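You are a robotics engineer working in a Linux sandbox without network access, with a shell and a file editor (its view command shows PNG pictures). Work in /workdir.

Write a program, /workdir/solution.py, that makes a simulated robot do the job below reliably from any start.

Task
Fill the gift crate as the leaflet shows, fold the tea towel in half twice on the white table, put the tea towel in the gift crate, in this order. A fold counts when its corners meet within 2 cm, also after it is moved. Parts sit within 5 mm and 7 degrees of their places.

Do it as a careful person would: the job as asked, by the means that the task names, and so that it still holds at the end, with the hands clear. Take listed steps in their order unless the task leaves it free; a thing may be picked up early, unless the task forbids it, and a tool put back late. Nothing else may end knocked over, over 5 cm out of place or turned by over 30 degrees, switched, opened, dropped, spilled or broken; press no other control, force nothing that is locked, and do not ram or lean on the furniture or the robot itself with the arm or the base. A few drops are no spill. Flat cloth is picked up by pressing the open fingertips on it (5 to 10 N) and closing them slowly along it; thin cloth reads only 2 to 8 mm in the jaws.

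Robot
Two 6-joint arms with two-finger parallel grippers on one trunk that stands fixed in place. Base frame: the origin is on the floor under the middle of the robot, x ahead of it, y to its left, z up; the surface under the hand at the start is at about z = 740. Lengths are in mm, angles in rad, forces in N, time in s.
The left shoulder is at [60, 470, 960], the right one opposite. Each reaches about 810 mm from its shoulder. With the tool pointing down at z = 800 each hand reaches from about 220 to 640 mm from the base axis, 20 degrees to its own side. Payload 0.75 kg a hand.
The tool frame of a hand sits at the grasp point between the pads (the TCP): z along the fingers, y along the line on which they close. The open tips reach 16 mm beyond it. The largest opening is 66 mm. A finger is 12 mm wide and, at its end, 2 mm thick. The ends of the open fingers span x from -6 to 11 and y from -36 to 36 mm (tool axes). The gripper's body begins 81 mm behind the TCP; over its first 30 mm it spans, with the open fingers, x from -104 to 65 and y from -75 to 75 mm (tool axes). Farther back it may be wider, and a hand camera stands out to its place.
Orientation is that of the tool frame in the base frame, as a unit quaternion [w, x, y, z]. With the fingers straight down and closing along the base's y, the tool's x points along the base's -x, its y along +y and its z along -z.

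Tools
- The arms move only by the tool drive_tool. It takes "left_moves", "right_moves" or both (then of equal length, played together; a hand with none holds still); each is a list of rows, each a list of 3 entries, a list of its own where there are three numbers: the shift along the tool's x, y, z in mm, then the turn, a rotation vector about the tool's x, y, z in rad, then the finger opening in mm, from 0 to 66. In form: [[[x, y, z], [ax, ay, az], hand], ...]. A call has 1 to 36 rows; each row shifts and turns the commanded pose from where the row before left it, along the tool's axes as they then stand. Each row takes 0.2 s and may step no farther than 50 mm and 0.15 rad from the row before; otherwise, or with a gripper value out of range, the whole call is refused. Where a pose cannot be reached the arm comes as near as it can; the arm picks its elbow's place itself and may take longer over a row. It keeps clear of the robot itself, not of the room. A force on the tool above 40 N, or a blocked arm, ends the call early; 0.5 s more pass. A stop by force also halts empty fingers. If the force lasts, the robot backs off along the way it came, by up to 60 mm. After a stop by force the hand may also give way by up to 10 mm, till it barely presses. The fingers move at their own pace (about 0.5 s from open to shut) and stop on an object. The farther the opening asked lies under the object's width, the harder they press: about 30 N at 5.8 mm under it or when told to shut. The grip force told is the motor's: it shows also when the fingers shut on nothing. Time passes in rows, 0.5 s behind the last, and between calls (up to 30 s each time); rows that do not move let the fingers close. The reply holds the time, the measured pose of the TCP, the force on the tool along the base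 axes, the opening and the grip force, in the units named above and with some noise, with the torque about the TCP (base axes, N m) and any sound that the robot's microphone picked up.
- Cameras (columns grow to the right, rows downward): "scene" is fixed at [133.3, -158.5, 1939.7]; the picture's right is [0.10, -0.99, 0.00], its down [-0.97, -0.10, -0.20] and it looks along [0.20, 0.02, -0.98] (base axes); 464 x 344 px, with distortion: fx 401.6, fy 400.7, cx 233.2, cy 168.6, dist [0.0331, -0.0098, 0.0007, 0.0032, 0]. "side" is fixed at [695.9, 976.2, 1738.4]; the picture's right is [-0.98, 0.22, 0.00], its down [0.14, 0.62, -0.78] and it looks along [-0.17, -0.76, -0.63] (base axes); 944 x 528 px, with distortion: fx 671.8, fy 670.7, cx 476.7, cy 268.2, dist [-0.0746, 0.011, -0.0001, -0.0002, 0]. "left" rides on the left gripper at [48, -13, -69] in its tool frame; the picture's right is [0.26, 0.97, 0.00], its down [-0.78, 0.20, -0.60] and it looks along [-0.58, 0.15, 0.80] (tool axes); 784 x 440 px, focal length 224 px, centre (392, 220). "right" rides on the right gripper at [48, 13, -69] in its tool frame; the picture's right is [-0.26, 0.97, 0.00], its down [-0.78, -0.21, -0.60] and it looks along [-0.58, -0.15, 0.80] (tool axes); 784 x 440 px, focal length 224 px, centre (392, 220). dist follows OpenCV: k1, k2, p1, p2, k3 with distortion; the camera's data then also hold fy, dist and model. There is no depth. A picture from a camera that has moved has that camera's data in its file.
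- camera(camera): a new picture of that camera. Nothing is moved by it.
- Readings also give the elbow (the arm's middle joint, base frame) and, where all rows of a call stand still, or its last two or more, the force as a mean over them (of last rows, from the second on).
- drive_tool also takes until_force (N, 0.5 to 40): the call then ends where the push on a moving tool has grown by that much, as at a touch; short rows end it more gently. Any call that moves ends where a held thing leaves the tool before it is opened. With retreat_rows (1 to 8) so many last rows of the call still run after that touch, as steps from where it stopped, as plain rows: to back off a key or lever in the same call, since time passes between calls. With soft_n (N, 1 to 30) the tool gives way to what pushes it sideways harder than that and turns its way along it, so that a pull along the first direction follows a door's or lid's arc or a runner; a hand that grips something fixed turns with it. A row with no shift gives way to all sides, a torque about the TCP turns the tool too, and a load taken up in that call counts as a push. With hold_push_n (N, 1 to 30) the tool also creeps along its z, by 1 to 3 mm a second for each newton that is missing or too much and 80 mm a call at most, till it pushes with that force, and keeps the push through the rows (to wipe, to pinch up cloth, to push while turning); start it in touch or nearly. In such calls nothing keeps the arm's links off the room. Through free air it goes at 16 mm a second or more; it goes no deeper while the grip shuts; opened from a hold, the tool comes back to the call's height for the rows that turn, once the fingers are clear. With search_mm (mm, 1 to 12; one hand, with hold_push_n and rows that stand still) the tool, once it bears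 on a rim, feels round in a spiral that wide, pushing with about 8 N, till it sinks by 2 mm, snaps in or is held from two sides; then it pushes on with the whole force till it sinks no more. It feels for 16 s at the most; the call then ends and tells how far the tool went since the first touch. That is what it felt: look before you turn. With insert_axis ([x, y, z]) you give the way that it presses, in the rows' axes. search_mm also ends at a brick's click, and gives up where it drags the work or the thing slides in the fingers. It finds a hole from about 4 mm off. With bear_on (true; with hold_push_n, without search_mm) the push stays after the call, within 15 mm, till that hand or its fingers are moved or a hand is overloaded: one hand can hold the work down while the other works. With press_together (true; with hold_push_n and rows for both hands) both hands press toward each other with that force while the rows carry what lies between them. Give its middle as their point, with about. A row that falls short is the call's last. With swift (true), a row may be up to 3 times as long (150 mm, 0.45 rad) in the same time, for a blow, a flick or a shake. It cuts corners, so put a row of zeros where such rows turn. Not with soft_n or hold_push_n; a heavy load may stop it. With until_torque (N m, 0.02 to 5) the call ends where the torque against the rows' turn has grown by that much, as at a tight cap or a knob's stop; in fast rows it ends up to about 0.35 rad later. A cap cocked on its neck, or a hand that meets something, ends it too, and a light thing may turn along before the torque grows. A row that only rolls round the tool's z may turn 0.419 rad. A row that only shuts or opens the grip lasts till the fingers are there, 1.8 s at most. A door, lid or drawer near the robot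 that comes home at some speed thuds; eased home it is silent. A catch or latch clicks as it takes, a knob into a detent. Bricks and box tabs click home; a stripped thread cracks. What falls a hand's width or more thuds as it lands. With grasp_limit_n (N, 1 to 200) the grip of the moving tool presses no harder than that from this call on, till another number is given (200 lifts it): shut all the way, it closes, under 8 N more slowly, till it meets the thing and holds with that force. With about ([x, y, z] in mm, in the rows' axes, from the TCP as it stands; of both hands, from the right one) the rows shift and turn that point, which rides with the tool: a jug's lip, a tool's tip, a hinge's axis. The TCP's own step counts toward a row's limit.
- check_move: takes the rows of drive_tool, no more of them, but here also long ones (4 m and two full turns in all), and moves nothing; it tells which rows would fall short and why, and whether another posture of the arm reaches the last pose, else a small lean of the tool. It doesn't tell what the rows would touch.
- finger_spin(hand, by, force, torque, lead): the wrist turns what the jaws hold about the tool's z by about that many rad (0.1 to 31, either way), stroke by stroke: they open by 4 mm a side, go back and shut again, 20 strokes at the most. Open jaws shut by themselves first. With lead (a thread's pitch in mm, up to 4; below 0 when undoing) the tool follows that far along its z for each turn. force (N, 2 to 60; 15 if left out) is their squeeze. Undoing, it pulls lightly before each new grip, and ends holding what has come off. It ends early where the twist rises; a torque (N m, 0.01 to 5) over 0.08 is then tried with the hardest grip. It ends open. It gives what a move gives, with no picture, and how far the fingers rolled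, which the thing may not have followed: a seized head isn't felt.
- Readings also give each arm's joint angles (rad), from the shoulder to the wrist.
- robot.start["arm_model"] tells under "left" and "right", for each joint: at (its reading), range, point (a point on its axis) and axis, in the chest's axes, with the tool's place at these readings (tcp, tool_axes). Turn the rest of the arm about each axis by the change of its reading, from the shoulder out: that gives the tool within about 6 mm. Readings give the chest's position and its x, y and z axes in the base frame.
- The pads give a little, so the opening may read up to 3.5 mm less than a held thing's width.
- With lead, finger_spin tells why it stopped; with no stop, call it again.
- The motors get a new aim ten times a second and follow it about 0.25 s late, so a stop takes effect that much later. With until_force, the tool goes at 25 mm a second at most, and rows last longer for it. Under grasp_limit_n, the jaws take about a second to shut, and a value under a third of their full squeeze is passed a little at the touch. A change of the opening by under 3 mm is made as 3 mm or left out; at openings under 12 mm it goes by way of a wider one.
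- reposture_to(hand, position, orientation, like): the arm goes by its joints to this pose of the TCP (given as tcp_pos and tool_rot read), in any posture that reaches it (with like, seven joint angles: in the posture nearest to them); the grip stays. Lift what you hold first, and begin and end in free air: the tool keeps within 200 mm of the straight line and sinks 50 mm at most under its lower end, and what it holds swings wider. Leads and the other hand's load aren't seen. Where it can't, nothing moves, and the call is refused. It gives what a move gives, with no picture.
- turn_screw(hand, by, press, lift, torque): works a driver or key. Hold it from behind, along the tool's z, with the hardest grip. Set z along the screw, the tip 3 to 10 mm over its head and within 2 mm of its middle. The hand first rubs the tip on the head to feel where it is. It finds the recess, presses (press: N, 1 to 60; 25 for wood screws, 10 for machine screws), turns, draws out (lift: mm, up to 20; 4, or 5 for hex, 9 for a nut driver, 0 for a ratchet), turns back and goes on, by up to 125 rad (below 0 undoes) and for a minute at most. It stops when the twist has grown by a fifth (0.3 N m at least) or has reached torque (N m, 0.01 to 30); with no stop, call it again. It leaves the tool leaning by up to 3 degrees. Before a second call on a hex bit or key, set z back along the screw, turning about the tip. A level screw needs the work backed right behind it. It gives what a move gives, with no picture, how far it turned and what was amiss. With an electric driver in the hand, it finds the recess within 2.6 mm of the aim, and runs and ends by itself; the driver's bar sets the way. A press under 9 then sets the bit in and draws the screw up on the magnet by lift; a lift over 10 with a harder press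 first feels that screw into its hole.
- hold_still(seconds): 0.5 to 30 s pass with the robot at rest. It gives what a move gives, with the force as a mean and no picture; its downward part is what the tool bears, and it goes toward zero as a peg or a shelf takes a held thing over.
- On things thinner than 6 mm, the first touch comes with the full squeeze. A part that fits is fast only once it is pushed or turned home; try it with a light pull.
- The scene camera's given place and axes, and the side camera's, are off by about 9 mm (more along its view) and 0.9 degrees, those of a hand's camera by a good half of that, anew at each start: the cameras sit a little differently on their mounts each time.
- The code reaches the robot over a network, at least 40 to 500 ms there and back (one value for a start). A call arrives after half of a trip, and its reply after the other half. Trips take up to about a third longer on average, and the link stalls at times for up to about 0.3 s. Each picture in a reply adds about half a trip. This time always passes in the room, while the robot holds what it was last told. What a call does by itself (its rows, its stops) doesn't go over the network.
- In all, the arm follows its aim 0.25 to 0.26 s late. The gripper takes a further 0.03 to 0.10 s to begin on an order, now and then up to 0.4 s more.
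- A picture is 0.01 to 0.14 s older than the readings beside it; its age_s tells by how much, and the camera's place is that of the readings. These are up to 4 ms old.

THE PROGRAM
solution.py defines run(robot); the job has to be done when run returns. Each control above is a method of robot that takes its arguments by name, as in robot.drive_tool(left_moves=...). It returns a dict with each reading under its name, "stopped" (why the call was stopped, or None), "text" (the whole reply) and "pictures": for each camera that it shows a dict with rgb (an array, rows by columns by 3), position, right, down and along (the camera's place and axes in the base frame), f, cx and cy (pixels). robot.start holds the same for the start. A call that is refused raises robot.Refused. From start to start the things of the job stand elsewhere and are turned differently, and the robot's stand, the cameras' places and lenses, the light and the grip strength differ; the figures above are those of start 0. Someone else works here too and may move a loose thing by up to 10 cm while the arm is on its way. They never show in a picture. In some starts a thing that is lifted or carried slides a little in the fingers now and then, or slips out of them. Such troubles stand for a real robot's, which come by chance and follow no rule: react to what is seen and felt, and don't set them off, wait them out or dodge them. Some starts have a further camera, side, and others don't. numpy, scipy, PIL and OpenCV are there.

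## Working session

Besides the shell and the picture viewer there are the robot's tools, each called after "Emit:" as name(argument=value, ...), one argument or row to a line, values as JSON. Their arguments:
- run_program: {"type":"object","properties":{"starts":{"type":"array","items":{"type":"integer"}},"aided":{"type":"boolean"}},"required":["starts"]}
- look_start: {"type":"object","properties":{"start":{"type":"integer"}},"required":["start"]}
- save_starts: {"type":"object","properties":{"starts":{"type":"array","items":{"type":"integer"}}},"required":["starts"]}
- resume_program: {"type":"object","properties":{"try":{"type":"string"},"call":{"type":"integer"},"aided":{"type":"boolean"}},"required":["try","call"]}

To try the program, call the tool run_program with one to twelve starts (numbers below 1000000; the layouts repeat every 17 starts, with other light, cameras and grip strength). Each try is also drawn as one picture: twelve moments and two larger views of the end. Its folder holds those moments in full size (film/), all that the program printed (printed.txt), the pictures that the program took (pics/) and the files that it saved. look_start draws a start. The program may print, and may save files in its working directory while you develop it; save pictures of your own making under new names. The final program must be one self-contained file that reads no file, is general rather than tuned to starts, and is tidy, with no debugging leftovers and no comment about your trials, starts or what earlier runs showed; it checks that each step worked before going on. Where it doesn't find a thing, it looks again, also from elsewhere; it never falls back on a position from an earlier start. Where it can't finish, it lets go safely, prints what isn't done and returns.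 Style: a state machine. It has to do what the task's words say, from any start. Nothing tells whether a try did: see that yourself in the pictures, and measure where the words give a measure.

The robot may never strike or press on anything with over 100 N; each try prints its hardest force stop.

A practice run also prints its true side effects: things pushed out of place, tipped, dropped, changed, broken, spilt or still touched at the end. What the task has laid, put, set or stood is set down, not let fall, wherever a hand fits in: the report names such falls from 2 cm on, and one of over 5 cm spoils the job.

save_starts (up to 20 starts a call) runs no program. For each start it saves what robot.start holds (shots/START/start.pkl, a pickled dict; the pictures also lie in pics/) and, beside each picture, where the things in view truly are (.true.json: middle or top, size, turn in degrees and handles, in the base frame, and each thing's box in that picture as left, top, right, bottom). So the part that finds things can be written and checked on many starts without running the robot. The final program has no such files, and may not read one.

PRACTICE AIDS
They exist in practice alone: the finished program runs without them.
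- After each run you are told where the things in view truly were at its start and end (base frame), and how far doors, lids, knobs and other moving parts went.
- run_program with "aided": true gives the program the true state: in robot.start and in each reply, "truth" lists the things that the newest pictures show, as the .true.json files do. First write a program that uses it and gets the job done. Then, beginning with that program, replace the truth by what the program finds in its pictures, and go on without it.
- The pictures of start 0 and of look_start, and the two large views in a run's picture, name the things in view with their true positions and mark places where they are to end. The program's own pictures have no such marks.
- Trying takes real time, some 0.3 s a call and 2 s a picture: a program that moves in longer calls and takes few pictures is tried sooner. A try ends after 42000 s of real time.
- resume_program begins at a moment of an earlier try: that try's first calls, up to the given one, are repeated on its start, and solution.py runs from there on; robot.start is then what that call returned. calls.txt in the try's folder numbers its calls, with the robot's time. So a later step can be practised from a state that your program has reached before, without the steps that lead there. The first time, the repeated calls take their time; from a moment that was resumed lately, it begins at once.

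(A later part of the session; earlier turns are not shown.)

```bash
cd /workdir; wc -l src/*.py; cat build.sh; cat exp/res1.py
```

```text
   177 src/a_geom.py
   240 src/b_view.py
   215 src/c_arm.py
   208 src/d_rig.py
   231 src/e_models.py
   182 src/f_plan.py
   265 src/g_bench.py
   366 src/h_fill.py
   626 src/i_towel.py
   123 src/j_job.py
  2633 total
#!/bin/bash
# build.sh -> final solution (drops lines marked "# DEV"); build.sh exp/a.py ... -> dev build with logger
cd /workdir
if [ $# -eq 0 ]; then cat src/*.py | grep -v '# DEV$' > solution.py; else cat src/*.py exp/dev.py "$@" exp/logger.py > solution.py; fi
python3 -c "import solution"

def run(robot):
    Folder.rescue_towel = lambda self: State.DONE
    job = restore(robot, '022_start102', 339); job.folder.pivot = vec(360, -50, TABLE); job.bench.look(); guarded(job.run)
```

```bash
cd /workdir; cat src/i_towel.py
```

```text
# --------------------------------------------------------------------------
# The tea towel. It is lifted by its corners so that its own weight straightens it.
# --------------------------------------------------------------------------

TOWEL_WIDTH, TOWEL_LENGTH = 300.0, 420.0
DIAGONAL = math.hypot(TOWEL_WIDTH, TOWEL_LENGTH)
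NIP = vec(8, 0, 16.5)  # where the fingertips hold cloth, in the tool frame
AJAR = 36.0  # the usual opening before a pinch
CLOTH = 1.1  # the least opening that cloth gives

Corner = collections.namedtuple("Corner", "tip inward blunt", defaults=[0.0])
# The fingers meet at `point`. One of them may stand there from the start, while the other begins
# in the direction `away` from it, and `drop` lower: on the bare table, to push several layers up.
Pinch = collections.namedtuple("Pinch", "point yaws opening away drop", defaults=[vec(0, 0, 0), 0.0])
# Pinches of the left and the right hand, given along the two edges of a corner.
FLAT_PINCHES = Pinch(vec(21, 45, 0), [0], AJAR, -EY), Pinch(vec(45, 21, 0), [math.pi / 2], AJAR, -EX)
DOUBLE_PINCHES = Pinch(vec(34, 30, 0), [math.pi / 2], 48, -EX, 1.6), Pinch(vec(28, 34, 0), [0], 48, -EY, 1.6)
FOURFOLD_PINCH = Pinch(vec(70, 38, 0), [0], 54, -EY, 3.2)


def tips(arm):
    return apply(arm.pose, NIP)


def tips_at(point, R):
    return pose(point - R @ NIP, R)


def opened(T, pinch, opening):
    """The pose of a hand at an opening, if its fingers meet at T."""
    away, point = np.sign(T[:3, 1] @ pinch.away) * T[:3, 1], apply(T, NIP)
    roll = rot(pinch.drop / max(opening, 18) * np.cross(UP, away))
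    return tips_at(point + roll @ away * max(opening, 4) / 2, roll @ T[:3, :3])


def push(arm, T, force, slide):
    """How far beyond T to send a soft arm, so that it presses straight down while it slides.

    It is softer the farther it reaches, and digs in when it slides outward.
    """
    back = at_height(arm.shoulder - T[:3, 3], 0)
    depth = force * (norm(back) / 480) ** 2 * (1 + 0.5 * unit(back) @ slide / max(norm(slide), 1))
    return max(depth, 3) * (0.57 * unit(back) - UP)


def mirrored(pinch):
    """The same pinch of a corner that lies the other side up."""
    return pinch._replace(point=pinch.point[[1, 0, 2]], yaws=np.subtract(math.pi / 2, pinch.yaws), away=pinch.away[[1, 0, 2]])


def at_corner(corner, pinch):
    yaw = heading(corner.inward) - math.pi / 4
    return pinch._replace(point=apply(level(corner.tip, yaw), pinch.point), yaws=np.add(pinch.yaws, yaw),
                          away=rot(yaw * UP) @ pinch.away)


def crossing(lines):
    """The point nearest to some lines, each given by two points, and how far the farthest passes from it."""
    across = [np.eye(3) - np.outer(unit(b - a), unit(b - a)) for a, b in lines]
    point = np.linalg.lstsq(sum(across), sum(M @ a for M, (a, _) in zip(across, lines)), rcond=None)[0]
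    return point, max(norm(M @ (point - a)) for M, (a, _) in zip(across, lines))


def corner_of(points, outward):
    """The corner of a patch that lies farthest in a direction: the tightest right angle around it."""
    tip = points[(points @ outward).argmax()]
    close = points[np.linalg.norm(points - tip, axis=1) < 60] - tip
    wedges = []
    for angle in heading(-close.mean(0)) + np.linspace(-0.5, 0.5, 41):
        normals = np.array([toward(angle - math.pi / 4), toward(angle + math.pi / 4)])
        apex = (close @ normals.T).max(0) @ normals
        wedges.append((norm(apex) + 5 * norm(toward(angle) + unit(close.mean(0))), apex, -toward(angle)))
    _, apex, inward = cheapest(wedges)
    return Corner(at_height(tip + apex * min(1, 6 / (norm(apex) + 1e-6)), TABLE), inward, norm(apex))


def squared(left, right):
    """The two corners of an edge, each pointing as that edge demands."""
    along = unit(left.tip - right.tip)
    return [corner._replace(inward=unit(np.cross(along, UP) - side * along)) for corner, side in ((left, 1), (right, -1))]


def lie_flat(corners, width):
    """Whether the corners of an edge are sharp and as far apart as they should be."""
    return abs(norm(corners[0].tip - corners[1].tip) - width) < 22 and max(corner.blunt for corner in corners) < 19


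def glide(paths, goals, step):
    """Extend paths in step with each other: the fingertips go straight while the wrists turn evenly."""
    rows = math.ceil(max(norm(gap(path.end, goals[path.arm]) * (1, 1, 1, 150, 150, 150)) for path in paths) / step + 0.01)
    return [path.glide(goals[path.arm], NIP, rows) for path in paths]


class Hands:
    """The two hands as they deal with cloth."""

    def __init__(self, bench):
        self.bench = bench
        self.left, self.right = bench.arms
        self.yaws = {}  # for each hand that holds the towel, how it is turned

    def obstacles(self):
        return [(ROOM, pose(-20 * UP)), (STAND, pose())] + self.bench.things()

    def hold_poses(self, arm, point, yaw, before, steady=None):
        """(cost, pose) for the ways to hold the fingertips at a point, if need be with a `steady` lean."""
        way = heading(point - arm.shoulder)
        for lean, to, turn in itertools.product(np.arange(0, 1.45, 0.12), (way, way - 0.5, way + 0.5, yaw), (0, -0.4, 0.4)):
            T = tips_at(point, downward(yaw + turn, lean, to))
            tilt = abs(lean - 0.35) if steady is None else 8 * norm(T[:3, 2] - downward(yaw, steady)[:, 2])
            yield arm.strain(T) + tilt + 5 * abs(turn) + 2 * norm(gap(before, T)[3:]), T

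    def pinch_poses(self, arm, pinch):
        """(cost, pose) for the ways to have the fingertips meet on the table, best at one of the pinch's yaws."""
        for yaw, turn, lean in itertools.product(pinch.yaws, np.arange(-3, 4) * 0.2, np.arange(-0.36, 1, 0.12)):
            T = tips_at(at_height(pinch.point, TABLE + 2 + pinch.drop / 2 + max(3 * lean, -9 * lean)), downward(yaw + turn, lean))
            above = shifted(opened(T, pinch, pinch.opening), 50 * UP)
            yield arm.strain(T) + arm.strain(above) / 3 + abs(lean - 0.4) + (pinch.drop + 3 * (lean < 0.1)) * abs(lean - 0.12) + 8 * turn ** 2, T

    def choose(self, offers, before=None):
        """One pose from each arm's offers: the cheapest that keep clear of the room and of the other hand.

        The hands also keep clear of each other on their way from the poses `before`.
        """
        shape = hand(AJAR)
        obstacles = self.obstacles() + [(shape, shifted(arm.pose, -sink * UP))
                                        for arm in self.bench.arms if arm not in offers for sink in (0, 30, 60)]
        ranked = [sorted((option for option in offer if option[0] < math.inf), key=lambda option: option[0])
                  for offer in offers.values()]
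        clear = [itertools.islice((option for option in options if clearance(shape, option[1], obstacles, 13) > 12), 40)
                 for options in ranked]

        def apart(poses, share=0.0):
            first, *others = [nudged(T, share * gap(T, earlier)) for T, earlier in zip(poses, before or poses)]
            return clearance(shape, first, [(shape, T) for T in others])
        for choice in sorted(itertools.product(*clear), key=lambda choice: sum(cost for cost, _ in choice)):
            poses = [T for _, T in choice]
            if apart(poses) > 24 and min(apart(poses, 0.35), apart(poses, 0.65)) > 12:
                return dict(zip(offers, poses))
        raise Trouble("the hands cannot get there")

    def play(self, *paths):
        """Cloth that shifts in the fingers may stop a call, so go on for as long as they still feel it."""
        for _ in range(8):
            stopped = self.bench.run(*paths)
            if any(arm.width < CLOTH for arm in self.yaws):
                raise Trouble("it has left the fingers")
            if not stopped:
                return
            if "left the tool" not in stopped:
                break
        raise Trouble(stopped)

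    def draw(self, *stops, step=28.0, rest=0, steady=None):
        """Take the hands that hold the towel through stops, each a point for every such hand, the left first."""
        paths = [Path(arm) for arm in self.bench.arms if arm in self.yaws]
        for points in stops:
            begins = [apply(path.end, NIP) for path in paths]
            turns = [wrap(self.yaws[path.arm] + path.arm.outward * 0.7) - wrap(tool_yaw(path.end) + path.arm.outward * 0.7)
                     for path in paths]
            legs = math.ceil(max(*map(norm, np.subtract(points, begins) / 150), *map(abs, turns)) + 0.01)
            for left in np.linspace(1, 0, legs + 1)[1:]:
                offers = {path.arm: self.hold_poses(path.arm, point + left * (begin - point),
                                                    self.yaws[path.arm] - left * turn, path.end, steady)
                          for path, point, begin, turn in zip(paths, points, begins, turns)}
                glide(paths, self.choose(offers, [path.end for path in paths]), step)
        self.play(*(path.wait(rest) for path in paths))
        dbg('  drew', [path.arm.width for path in paths], *[tips(path.arm).round() for path in paths], '|', *own())  # DEV

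    def aim(self, pinches):
        """For each arm, the pose at which its fingers meet in a pinch."""
        goals = self.choose({arm: self.pinch_poses(arm, pinch) for arm, pinch in pinches.items()})
        dbg('  aim', *[(arm.side, apply(T, NIP).round(), round(tool_yaw(T) / DEG), round(math.acos(-T[2, 2]) / DEG)) for arm, T in goals.items()])  # DEV
        return goals

    def hover(self, poses):
        self.play(*glide([Path(arm) for arm in poses], {arm: shifted(T, 20 * UP) for arm, T in poses.items()}, 16))

    def pressing(self, steps, force):
        """Come close to the cloth. Gives paths that press the fingertips on it and go through (pose, opening) steps."""
        self.hover({arm: stops[0][0] for arm, stops in steps.items()})
        self.bench.settle(*steps, tries=1)
        paths = []
        for arm, stops in steps.items():
            poses = [T for T, _ in stops]
            pushes = [push(arm, T, force, slide) for T, slide in zip(poses, np.gradient([apply(T, NIP) for T in poses], axis=0))]
            paths.append(Path(arm).line(poses[0], 5).by(pushes[0], 5))
            for i, (T, opening) in enumerate(stops[1:], 1):
                paths[-1].open(opening).add(shifted(T, pushes[i] - i / len(stops) * UP))
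        return paths

    def pinch(self, pinches, force=9.0):
        """Pinch the cloth up. The hands that catch it are noted in `yaws`."""
        goals = self.aim(pinches)
        steps = {arm: [(opened(goals[arm], pinch, opening), opening) for opening in (*np.arange(pinch.opening, 13, -4), 0)]
                 for arm, pinch in pinches.items()}
        for arm, ((T, opening), *_) in reversed(steps.items()):
            self.bench.go(arm, shifted(T, 55 * UP), opening)
        paths = self.pressing(steps, force)
        with contextlib.suppress(Trouble):  # thick cloth may push back too hard
            self.play(*paths)
        dbg('  pressed', *[(arm.width, arm.grasp, (tips(arm) - apply(T, NIP)).round(), round(arm.force[2])) for arm, T in goals.items()], *own())  # DEV
        # Fingers that the table has held back shut fully only on a new order.
        self.play(*(Path(arm).open(0).line(T, 10).open(4).wait(1).open(0).wait(1).by(30 * UP, 10) for arm, T in goals.items()))
        self.yaws.update({arm: tool_yaw(T) for arm, T in goals.items() if arm.width > CLOTH})
        [self.bench.look(arm) for arm in goals]; dbg('  lifted', [arm.width for arm in goals], *own())  # DEV

    def unpinch(self, pinches):
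        """Set the cloth down and open the fingers: the inner one holds it, the outer one brushes the pinch flat."""
        goals = {arm: shifted(T, (1 + pinches[arm].drop / 2) * UP) for arm, T in self.aim(pinches).items()}
        paths = self.pressing({arm: [(opened(goals[arm], pinch._replace(drop=-1 - pinch.drop), opening), opening)
                                     for opening in (0, *np.arange(14, pinch.opening + 4, 5))]
                               for arm, pinch in pinches.items()}, 3.0)
        self.yaws = {}
        self.play(*paths)
        [self.bench.look(arm) for arm in goals]; dbg('  opened', *[g6(gap(arm.goal, arm.pose)) for arm in goals], *own(), gaps())  # DEV
        self.play(*(Path(arm).by(24 * UP, 8).by(-50 * arm.goal[:3, 2], 25) for arm in goals))
        [self.bench.look(arm) for arm in goals]; dbg('FOLDED', *own(), gaps())  # DEV

    def release(self, *arms):
        self.yaws = {arm: yaw for arm, yaw in self.yaws.items() if arm not in arms}
        away = {arm: unit(UP - 2 * arm.goal[:3, 2]) for arm in arms}
        self.play(*(Path(arm).open(AJAR).wait(1).by(24 * away[arm], 8).by(45 * away[arm], 25) for arm in arms))

    def unroll(self, pinches):
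        """Set down an edge that is rolled back in the fingers, and nudge it so that it springs open."""
        goals = {arm: shifted(T, 6 * UP) for arm, T in self.aim(pinches).items()}
        self.play(*glide([Path(arm) for arm in goals], goals, 8))
        self.bench.settle(*goals, tries=1)
        self.yaws = {}
        [self.bench.look(arm) for arm in goals]; dbg('  set', *[g6(gap(arm.goal, arm.pose)) for arm in goals], *own(), gaps())  # DEV
        self.play(*(Path(arm).open(18).by(7 * pinch.away).wait(1).by(7 * UP).by(20 * pinch.away + 12 * UP, 8).by(45 * UP, 15)
                    for arm, pinch in pinches.items()))
        [self.bench.look(arm) for arm in goals]; dbg('FOLDED', *own(), gaps())  # DEV

    def shove(self, places, spots):
        """Slide the flat towel through some places, with each hand's fingertips pressed on a spot of it."""
        half_way = (heading(places[0][:3, 0]) + heading(places[-1][:3, 0])) / 2
        track = places[:1]
        for place in places[1:]:
            begin, way = track[-1], gap(track[-1], place)
            rows = math.ceil(norm(way * (1, 1, 1, 0, 0, 130)) / 11)
            track += [nudged(begin, way * (i + 1) / rows) for i in range(rows)]

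        def touching(arm, place, spot):
            point = apply(place, spot)
            reach = at_height(point - arm.shoulder, 0)
            lean = 0.12 + 0.75 * ramp(norm(reach), 470, 730)
            return tips_at(point, downward(heading(place[:3, 0]) - half_way - 0.85 * arm.outward, lean, heading(reach)))
        steps = {arm: [(touching(arm, place, spot), 0) for place in track] for arm, spot in zip(self.bench.arms, spots)}
        dbg('  shove', *[max(arm.strain(T) for T, _ in steps[arm]) for arm in steps], min(clearance(hand(0), A, [(hand(0), B)], 60) for (A, _), (B, _) in zip(*steps.values())))  # DEV
        for arm, stops in steps.items():
            self.bench.go(arm, shifted(stops[0][0], 55 * UP), 0)
        self.play(*(path.line(steps[path.arm][-1][0], 10).by(50 * UP, 12) for path in self.pressing(steps, 4.0)))
        dbg('SHOVED', *own(), gaps())  # DEV

    def stretch(self, most):
        """Move the hands apart until the cloth holds them back, or are `most` apart. Gives the length between them."""
< truncated lines 261-358 >
... that is expected to lie like this one."""
        seen = corner
        for distance in (200, 300, 220):
            view = self.bench.peek(arm, seen.tip, distance, lean=0.2)
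            seen, clear = self.corner_in(view, Corner(seen.tip, corner.inward), reach)
            if clear:
                return seen
        raise Trouble("a corner is not to be seen")

    def make_room(self):
        """Choose where to fold, and move the empty block off that place."""
        bench = self.bench
        x = bench.edges[0] + 40
        fixed, loose = (ndimage.distance_transform_edt(bench.free_space(things)[FLOOR[:, 0, 0] > x - 35] > 0) * CELL
                        for things in (bench.things(bench.block), [(BLOCK, bench.block.pose)]))

        def margin(room, y):
            return room[:round(270 / CELL), abs(FLOOR[0, :, 1] - y) < TOWEL_WIDTH / 2].min()

        def cost(y):
            stretch = norm(self.right.shoulder[:2] - (x + TOWEL_LENGTH / 2, y - TOWEL_WIDTH / 2))
            return (abs(y - 100) / 150 + 4 * ramp(stretch, 640, 720) ** 2
                    + 6 * ramp(margin(fixed, y), 70, 10) ** 2 + 2 * ramp(margin(loose, y), 60, 25))
        y = min(range(70, 260, 10), key=cost)
        self.site = vec(x, y, TABLE)
        self.pivot = vec(x + 100, -50, TABLE)
        dbg('site', self.site, margin(fixed, y), margin(loose, y))  # DEV
        return State.MOVE_BLOCK if margin(loose, y) < 30 else State.LIFT_TOWEL

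    def lift_towel(self):
        """Take the heap by the part that sticks out most."""
        bench = self.bench
        bench.park()
        middle = self.patch(bench.look()).mean(0)
        arm = self.left if middle[1] > 0 else self.right
        self.swaps, self.flips, self.pinches = 0, 0, {}
        for attempt in range(4):
            points = self.patch(bench.peek(arm, middle - 30 * EX, 330, lean=0.05))
            middle = points.mean(0)
            room = at_floor(bench.free_space(bench.things()), points)
            end = points[np.argmax(np.linalg.norm(points - middle, axis=1) + 3 * np.minimum(room, 25)
                                   - 0.3 * np.linalg.norm(points - arm.shoulder, axis=1))]
            inward = unit(points[np.linalg.norm(points - end, axis=1) < 50].mean(0) - end)
            bench.heap = None
            self.pinch({arm: Pinch(end + (26 + 8 * attempt) * inward, range(6), 40 + 8 * attempt)}, 4 + 2 * attempt)
            if self.yaws:
                self.draw([at_height(middle, TABLE + 220)], step=35)
                return State.TAKE_DIAGONAL
        raise Trouble("the fingers do not catch it")

    def take_diagonal(self):
        """Let the towel hang from one hand and take its lowest corner with the other, until they hold a diagonal."""
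        bench = self.bench
        (holder,) = self.yaws
        taker, x, y = bench.other(holder), 360 - self.site[0], 50 - self.site[1]
        self.swaps += 1
        for yaw in (1, 2.3, -0.3, 1.7, 0.4, 1) * (self.swaps < 6):
            self.yaws[holder] = -holder.outward * yaw
            self.draw([self.site + (x, y, DIAGONAL + 80)], step=35, rest=3)
            if self.catch(holder, taker):
                break
        else:
            raise Trouble("the fingers do not catch it")
        self.draw(self.abreast(x, y, 330, min(norm(tips(holder) - tips(taker)) - 25, DIAGONAL - 95)), step=35)
        self.span = self.stretch(DIAGONAL - 55) - 15
        if self.span > TOWEL_LENGTH - 30 and (taker is self.right or self.swaps > 1):
            return State.TAKE_EDGE
        slope = self.span / 2.2 * unit((0, 1, -holder.outward))
        self.draw([self.site + (x, y, 280) + side * slope for side in (1, -1)], step=35)
        self.release(holder)
        bench.withdraw(holder, vec(0, 120 * holder.outward, 40), 40)
        return State.TAKE_DIAGONAL

    def let_down(self, y, hanging):
        """Let the end of the towel down in front of the table."""
        gap_x = max(-110, 180 - self.site[0])
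        for x, z, step, rest in ((0, 45, 32, 0), (gap_x, 40, 14, 4), (gap_x, -45, 20, 0)):
            left, right = self.abreast(x, y, hanging + z)
            left[0] = max(left[0], 180 + 90 * ramp(left[1], 300, 400))  # clear of its own shoulder
            self.draw([left, right], step=step, rest=rest)

    def lay(self, y, hanging, from_the_air=True):
        """Draw the towel over the table's edge, so that its end trails flat. Gives a view from above."""
        far = self.farthest(0.8 * hanging, y)
        height = hanging * (math.sqrt(0.02 + 1.35 * (1 - far / hanging)) - 0.14)
        if from_the_air:
            self.let_down(y, hanging)
        self.draw(*[self.abreast(20, y, height)] * from_the_air, self.abreast(far, y, height), step=22)
        for _ in range(3):
            view = self.bench.look()
            lack = self.site[0] - np.percentile(self.patch(view)[:, 0], 0.2)
            dbg('  laid', far, height, lack)  # DEV
            if lack < 20 or height > hanging - 70:
                break
            height += min(lack, 45)
            self.draw(self.abreast(far, y, height), step=15)
        return view

    def find_end(self, view, width):
        """Find the corners of the end that trails over the table. Tells whether they lie flat."""
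        x = np.percentile(self.patch(view)[:, 0], 3) - self.site[0]
        seen = [self.corner_in(view, corner) for corner in squared(*(Corner(tip, EX) for tip in self.abreast(x, 0, 0, width)))]
        (left, left_clear), (right, right_clear) = seen
        if left_clear and not right_clear:
            right = Corner(left.tip + width * toward(heading(left.inward) - math.pi / 4), EX)
        elif right_clear and not left_clear:
            left = Corner(right.tip + width * toward(heading(right.inward) + math.pi / 4), EX)
        self.corners = squared(left, right)
        return lie_flat(self.corners, width)

    def take_edge(self):
        """Held along its diagonal, the towel trails its other two corners over the table. Pinch the right one."""
        y = self.span / 2 - 130
        points = self.patch(self.lay(y, TOWEL_WIDTH * TOWEL_LENGTH / DIAGONAL))
        inward = unit((1, 0.4, 0))
        peak = Corner(points[(points @ inward).argmin()], inward)
        self.draw([vec(tips(self.left)[0], self.site[1] + 175, TABLE + 45), tips(self.right)])
        self.release(self.left)
        for extra in (0, 6, 12):
            peak = self.find_corner(self.left, Corner(peak.tip, inward), 60)
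            yaws = heading(peak.inward) + vec(-135, -45, 45, 135) * DEG
            self.pinch({self.left: Pinch(peak.tip + (33 + extra) * peak.inward, yaws, 34 + extra)})
            if self.left in self.yaws:
                break
        else:
            raise Trouble("the fingers do not catch it")
        self.yaws = {self.left: max(-1.6, self.yaws[self.left] - 0.8), self.right: 0.9}
        self.draw([at_height(tips(arm), TABLE + 200) for arm in self.bench.arms], self.abreast(100, 0, TOWEL_LENGTH - 10, 205))
        self.span = self.stretch(TOWEL_WIDTH - 30) - 10
        return State.SPREAD

    def spread(self):
        """Lay the towel's lower end down. Unless all four corners are fit for the fold, take it by that end next."""
        if self.find_end(self.lay(0, TOWEL_LENGTH - 45), TOWEL_WIDTH) and self.pinches:
            return State.FIRST_FOLD
        far = self.farthest(240, 0)
        self.draw(self.abreast(far, 0, 70), self.abreast(far - 35, 0, 22))
        self.release(*self.bench.arms)
        self.flips += 1
        if self.flips > 4 or abs(norm(self.corners[0].tip - self.corners[1].tip) - TOWEL_WIDTH + 30) > 70:
            raise Trouble("it does not lie flat")
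        return State.TAKE_END

    def take_corners(self, corners, pinches):
        """Pinch the two corners of an edge, with a wider bite where that fails, and note how they are held."""
        for extra in (0, 3, 6):
            todo = {}
            for arm, corner, pinch in zip(self.bench.arms, corners, pinches):
                if arm not in self.yaws:
                    self.pinches[arm] = pinch._replace(point=pinch.point + extra * (vec(1, 1, 0) - pinch.away), opening=pinch.opening + extra)
                    todo[arm] = at_corner(self.find_corner(arm, corner, 60) if extra else corner, self.pinches[arm])
            self.pinch(todo)
            for arm in todo.keys() & self.yaws.keys():
                self.pinches[arm] = self.pinches[arm]._replace(yaws=self.pinches[arm].yaws + (self.yaws[arm] - todo[arm].yaws))
            if len(self.yaws) == 2:
                self.span = norm(tips(self.left) - tips(self.right))
                return
        raise Trouble("the fingers do not catch it")

    def meeting(self, corners, short=0.0):
        """The pinches that put the held corners on these, or `short` of them."""
        shift = short * unit(corners[0].inward + corners[1].inward)
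        return {arm: at_corner(corner._replace(tip=corner.tip + shift), self.pinches[arm])
                for arm, corner in zip(self.bench.arms, corners)}

    def take_end(self):
        corners = squared(*map(self.find_corner, self.bench.arms, self.corners))
        self.take_corners(corners, FLAT_PINCHES)
        if not lie_flat(corners, TOWEL_WIDTH):
            self.pinches = {}
        self.draw(self.abreast(90, 0, 250), self.abreast(80, 0, TOWEL_LENGTH), step=32)
        return State.SPREAD

    def fold(self, width, length, let_go):
        """Bring the held corners onto those that lie, and check the size of what is left."""
        bench, hanging = self.bench, length / 2
        middle = (self.corners[0].tip + self.corners[1].tip) / 2 - self.site
        self.draw(self.abreast(self.farthest(middle[0] + 0.9 * hanging, middle[1]), middle[1], 0.6 * hanging),
                  self.abreast(middle[0] + 90, middle[1], 55), step=18)
        self.hover(self.aim(self.meeting(self.corners, 18)))
        seen = [self.corner_in(bench.look(arm), corner, 22) for arm, corner in zip(bench.arms, self.corners)]
        self.corners = squared(*(close if clear else rough for (close, clear), rough in zip(seen, self.corners)))
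        let_go(self.meeting(self.corners))
        bench.park()
        sides = sorted(cv2.minAreaRect(self.patch(bench.look())[:, :2].astype(np.float32))[1])
        dbg('  sides', sides)  # DEV
        if abs(np.subtract(sides, (hanging + 5, width + 5))).max() > 28:
            raise Trouble("the fold is not even")

    def first_fold(self):
        self.fold(TOWEL_WIDTH, TOWEL_LENGTH, self.unpinch)
        return State.TURN_TOWEL

    def placed(self, depth):
        """The pose of the towel's middle, with x pointing from its near corners to the fold."""
        left, right = self.corners
        ahead = unit(left.inward + right.inward)
        return level((left.tip + right.tip + depth * ahead) / 2, heading(ahead))

    def far_corners(self, middle, width):
        """The corners at the ends of the far edge with this middle, the left first."""
        return [Corner(middle + side * width / 2 * EY, unit((-1, -side, 0))) for side in (1, -1)]

    def turn_towel(self):
        """Give the folded towel a quarter turn on the table, and take it by its far end."""
        bench, begin = self.bench, self.placed(TOWEL_LENGTH / 2)
        self.site = vec(bench.edges[0] + 22, self.pivot[1], TABLE)
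        middle = self.site + 75 * EX
        self.shove([begin, pose(self.pivot, begin[:3, :3]), level(self.pivot, math.pi / 2), level(middle, math.pi / 2)],
                   [vec(70, 90, 4), vec(-70, -90, 4)])
        left, right = map(self.find_corner, bench.arms, self.far_corners(middle + TOWEL_WIDTH / 2 * EX, TOWEL_LENGTH / 2))
        self.take_corners(squared(right, left)[::-1], DOUBLE_PINCHES)
        self.pinches = {arm: mirrored(pinch) for arm, pinch in self.pinches.items()}
        return State.SECOND_FOLD

    def second_fold(self):
        self.find_end(self.lay(0, TOWEL_WIDTH - 30, from_the_air=False), TOWEL_LENGTH / 2 - 6)
        self.fold(TOWEL_LENGTH / 2, TOWEL_WIDTH, self.unroll)
        return State.TAKE_FOLDED

    def take_folded(self):
        """Turn the towel back, so that its closed short side lies far, and take it by the middle of that side."""
        bench, arm = self.bench, self.right
        middle = self.site + 85 * EX
        self.shove([self.placed(TOWEL_WIDTH / 2), level(middle + 20 * EX, -0.7), level(middle, -math.pi / 2)],
                   [vec(-50, 72, 7), vec(50, -72, 7)])
        far = self.far_corners(middle + TOWEL_LENGTH / 2 * EX, TOWEL_WIDTH / 2)
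        left, right = (self.find_corner(looker, corner, 70) for looker, corner in zip(bench.arms, far))
        bench.move(bench.aside(self.left))
        self.pinch({arm: at_corner(squared(right, left)[0], FOURFOLD_PINCH)})
        if not self.yaws:
            raise Trouble("the fingers do not catch it")
        return State.STOW

    def stow(self):
        """Let the towel's end hang outside the crate, and draw it over the rim into the free part."""
        bench, arm = self.bench, self.right
        middle, ahead = apply(bench.crate, (0, (Crate.SLOT - 3 - Crate.INNER) / 2, Crate.FLOOR)), bench.crate[:3, 0]
        ahead = ahead * np.sign(ahead @ (1, -1, 0))
        wall, lean = middle - Crate.INNER * ahead, math.acos(-arm.goal[2, 2])

        def lead(*points, **options):
            self.draw(*([point] for point in points), steady=lean, **options)
        lead(*(tips(arm) + way for way in ((-15, 0, 45), (-80, 0, 140), (-90, -40, 280))), step=18)
        bench.peek(self.left, tips(arm) - 90 * UP, 380, lean=0.9); dbg('HUNG', gaps())  # DEV
        self.yaws[arm] = heading(ahead) + math.pi / 2
        lead(wall - 45 * ahead + 310 * UP, wall - 45 * ahead + 250 * UP, step=22, rest=3)
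        bench.look(self.left)  # DEV
        lead(*(wall + s * ahead + z * UP for s, z in ((-45, 194), (20, 175), (80, 120))), step=14)
        bench.look(self.left); dbg('HALF', gaps())  # DEV
        lead(*(wall + s * ahead + z * UP for s, z in ((140, 65), (175, 35), (192, 12))), step=14)
        bench.look(arm); dbg('LAID', gaps())  # DEV
        self.yaws = {}
        self.play(Path(arm).open(20).by(8 * ahead).open(AJAR).by(8 * ahead).wait(1).by(24 * UP, 8).by(60 * UP, 20))
        bench.peek(arm, apply(bench.crate, (0, -30, 0)), 260); dbg('STOWED', *apply(inv(bench.crate), own()).round(), gaps())  # DEV
        return State.INSPECT

    def rescue_towel(self):
        """Put down what the hands still hold, and begin anew."""
        self.yaws = {arm: yaw for arm, yaw in self.yaws.items() if arm.width > CLOTH}
        for arm in self.bench.arms:
            if arm not in self.yaws:
                self.release(arm)
                self.bench.move(self.bench.aside(arm))
        if self.yaws:
            apart = 140 if len(self.yaws) > 1 else 1
            self.draw(*(self.abreast(x, -30, z, apart)[:len(self.yaws)] for x, z in ((170, 400), (150, 250), (40, 45))))
            self.release(*self.yaws)
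        return State.LIFT_TOWEL
```

```bash
cd /workdir; sed -n 258,362p src/i_towel.py
```

```text
    def stretch(self, most):
        """Move the hands apart until the cloth holds them back, or are `most` apart. Gives the length between them."""
        def apart(poses):
            return apply(poses[0], NIP) - apply(poses[1], NIP)
        lags = []
        while True:
            told = apart([arm.goal for arm in self.bench.arms])
            span = norm(apart([arm.pose for arm in self.bench.arms]))
            lags.append(norm(told) - span)
            if norm(told) > most - 5 or lags[-1] > min(lags) + 10:
                dbg('  stretch', span, np.round(lags), self.left.force, self.right.force, *own())  # DEV
                return span
            more = min(22, most - norm(told)) / 2
            self.play(*(Path(arm).by(arm.outward * more * unit(told)) for arm in self.bench.arms))

    def facing(self, arm, point, distance, aside, lean):
        """A pose with the fingertips some way before a point in the air, about `aside` from the arm's own way."""
        offers = []
        for turn, more in itertools.product((0, -0.2, 0.2, -0.4, 0.4), (0, -0.15, 0.15, -0.3, 0.3)):
            way = heading(point - arm.shoulder) - arm.outward * aside + turn
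            T = tips_at(point - distance * toward(way), downward(way, lean + more))
            offers.append((arm.strain(T) + 5 * abs(turn) + 5 * abs(more), T))
        return self.choose({arm: offers})[arm]

    def lowest_in(self, arm, guess):
        """The eye of a hand's camera, and the point beside a guess in whose line the towel's lowest corner hangs."""
        view = self.bench.look(arm)
        rows, columns = np.nonzero(self.bench.towel_pixels(view))
        points = view.on_plane(np.c_[columns, rows], guess, at_height(guess - view.eye, 0))
        points = points[np.linalg.norm((points - guess)[:, :2], axis=1) < 150]
        if len(points) < 100:
            raise Trouble("it does not hang from the hand")
        return view.eye, points[np.linalg.norm(points - points[points[:, 2].argmin()], axis=1) < 32].mean(0)

    def catch(self, holder, taker):
        """Take the lowest corner of the hanging towel, found from three sides. Tells whether that worked."""
        bench, sights = self.bench, []
        point = at_height(tips(holder), TABLE + 170)
        for distance, rise, aside, lean in ((170, -20, 0, 0.8), (120, -50, -0.55, 0.8), (120, -50, 0.55, 0.8), (60, -8, 0.55, 1.2)):
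            bench.go(taker, self.facing(taker, point + rise * UP, distance, aside, lean), OPEN)
            sights.append(self.lowest_in(taker, point))
            point, miss = crossing(sights[-3:]) if len(sights) > 1 else (sights[0][1], 0)
            if norm((point - tips(holder))[:2]) > 150 or point[2] < TABLE + 60:
                return False
        dbg('  lowest', point.round(), miss, 'true', (min(own(), key=lambda c: c[2]) - point).round())  # DEV
        T = backed(tips_at(point, taker.goal[:3, :3]), -12)
        if miss > 15 or taker.strain(T) == math.inf:
            return False
        self.play(Path(taker).line(T, 15))
        bench.settle(taker, within=3, tries=1)
        self.play(Path(taker).open(0).wait(1))
        bench.look(taker); dbg('  caught', taker.width, *own())  # DEV
        if taker.width < CLOTH:
            self.play(Path(taker).open(OPEN).line(backed(T, 80), 30))
            return False
        self.yaws[taker] = tool_yaw(T)
        return True


class Folder(Hands):
    def __init__(self, bench):
        super().__init__(bench)
        self.site = None  # the middle of the line on which the corners are to lie, along the table's near edge
        self.pivot = None  # where its middle is while it is turned
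        self.swaps = self.flips = 0  # how often the towel has gone from hand to hand, and from end to end
        self.span = None  # the length of cloth between the hands
        self.corners = None  # the two near corners of the towel where it lies, the left first
        self.pinches = {}  # for each hand that has pinched a flat corner, how

    def abreast(self, x, y, height, apart=None):
        return [self.site + (x, y + side * (apart or self.span) / 2, height) for side in (1, -1)]

    def farthest(self, x, y):
        """How far, up to x, both hands can go beyond the site."""
        x = min(x, 580 - self.site[0])
        while max(norm((point - arm.shoulder)[:2]) for arm, point in zip(self.bench.arms, self.abreast(x, y, 0))) > 700:
            x -= 10
        return x

    def patch(self, view):
        points = self.bench.towel_points(view)
        if len(points) < 300:
            raise Trouble("the towel is not to be seen")
        return points

    def corner_in(self, view, expected, reach=110.0):
        """The corner that a view shows near an expected one, and whether all around its tip is in sight."""
        points = self.bench.towel_points(view, near(pose(expected.tip), reach + 12), 1.0)
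        if len(points) < 300:
            return expected, False
        found = corner_of(points, -expected.inward)
        around = found.tip + [6 * toward(angle) for angle in range(6)]
        clear = view.shows(around).all() and abs(found.tip - expected.tip).max() < reach
        blur = 1.3 * norm(found.tip - view.eye) / view.focal[0]
        found = found._replace(tip=found.tip + blur * found.inward)
        dbg('  corner', view.arm and view.arm.side, clear, found.tip[:2].round(), round(heading(found.inward) / DEG), round(found.blunt), 'true', (min(own(), key=lambda c: norm(c - found.tip)) - found.tip).round())  # DEV
        return found, clear

    def find_corner(self, arm, corner, reach=110.0):
        """Look closely for the corner that is expected to lie like this one."""
        seen = corner
        for distance in (200, 300, 220):
            view = self.bench.peek(arm, seen.tip, distance, lean=0.2)
            seen, clear = self.corner_in(view, Corner(seen.tip, corner.inward), reach)
```

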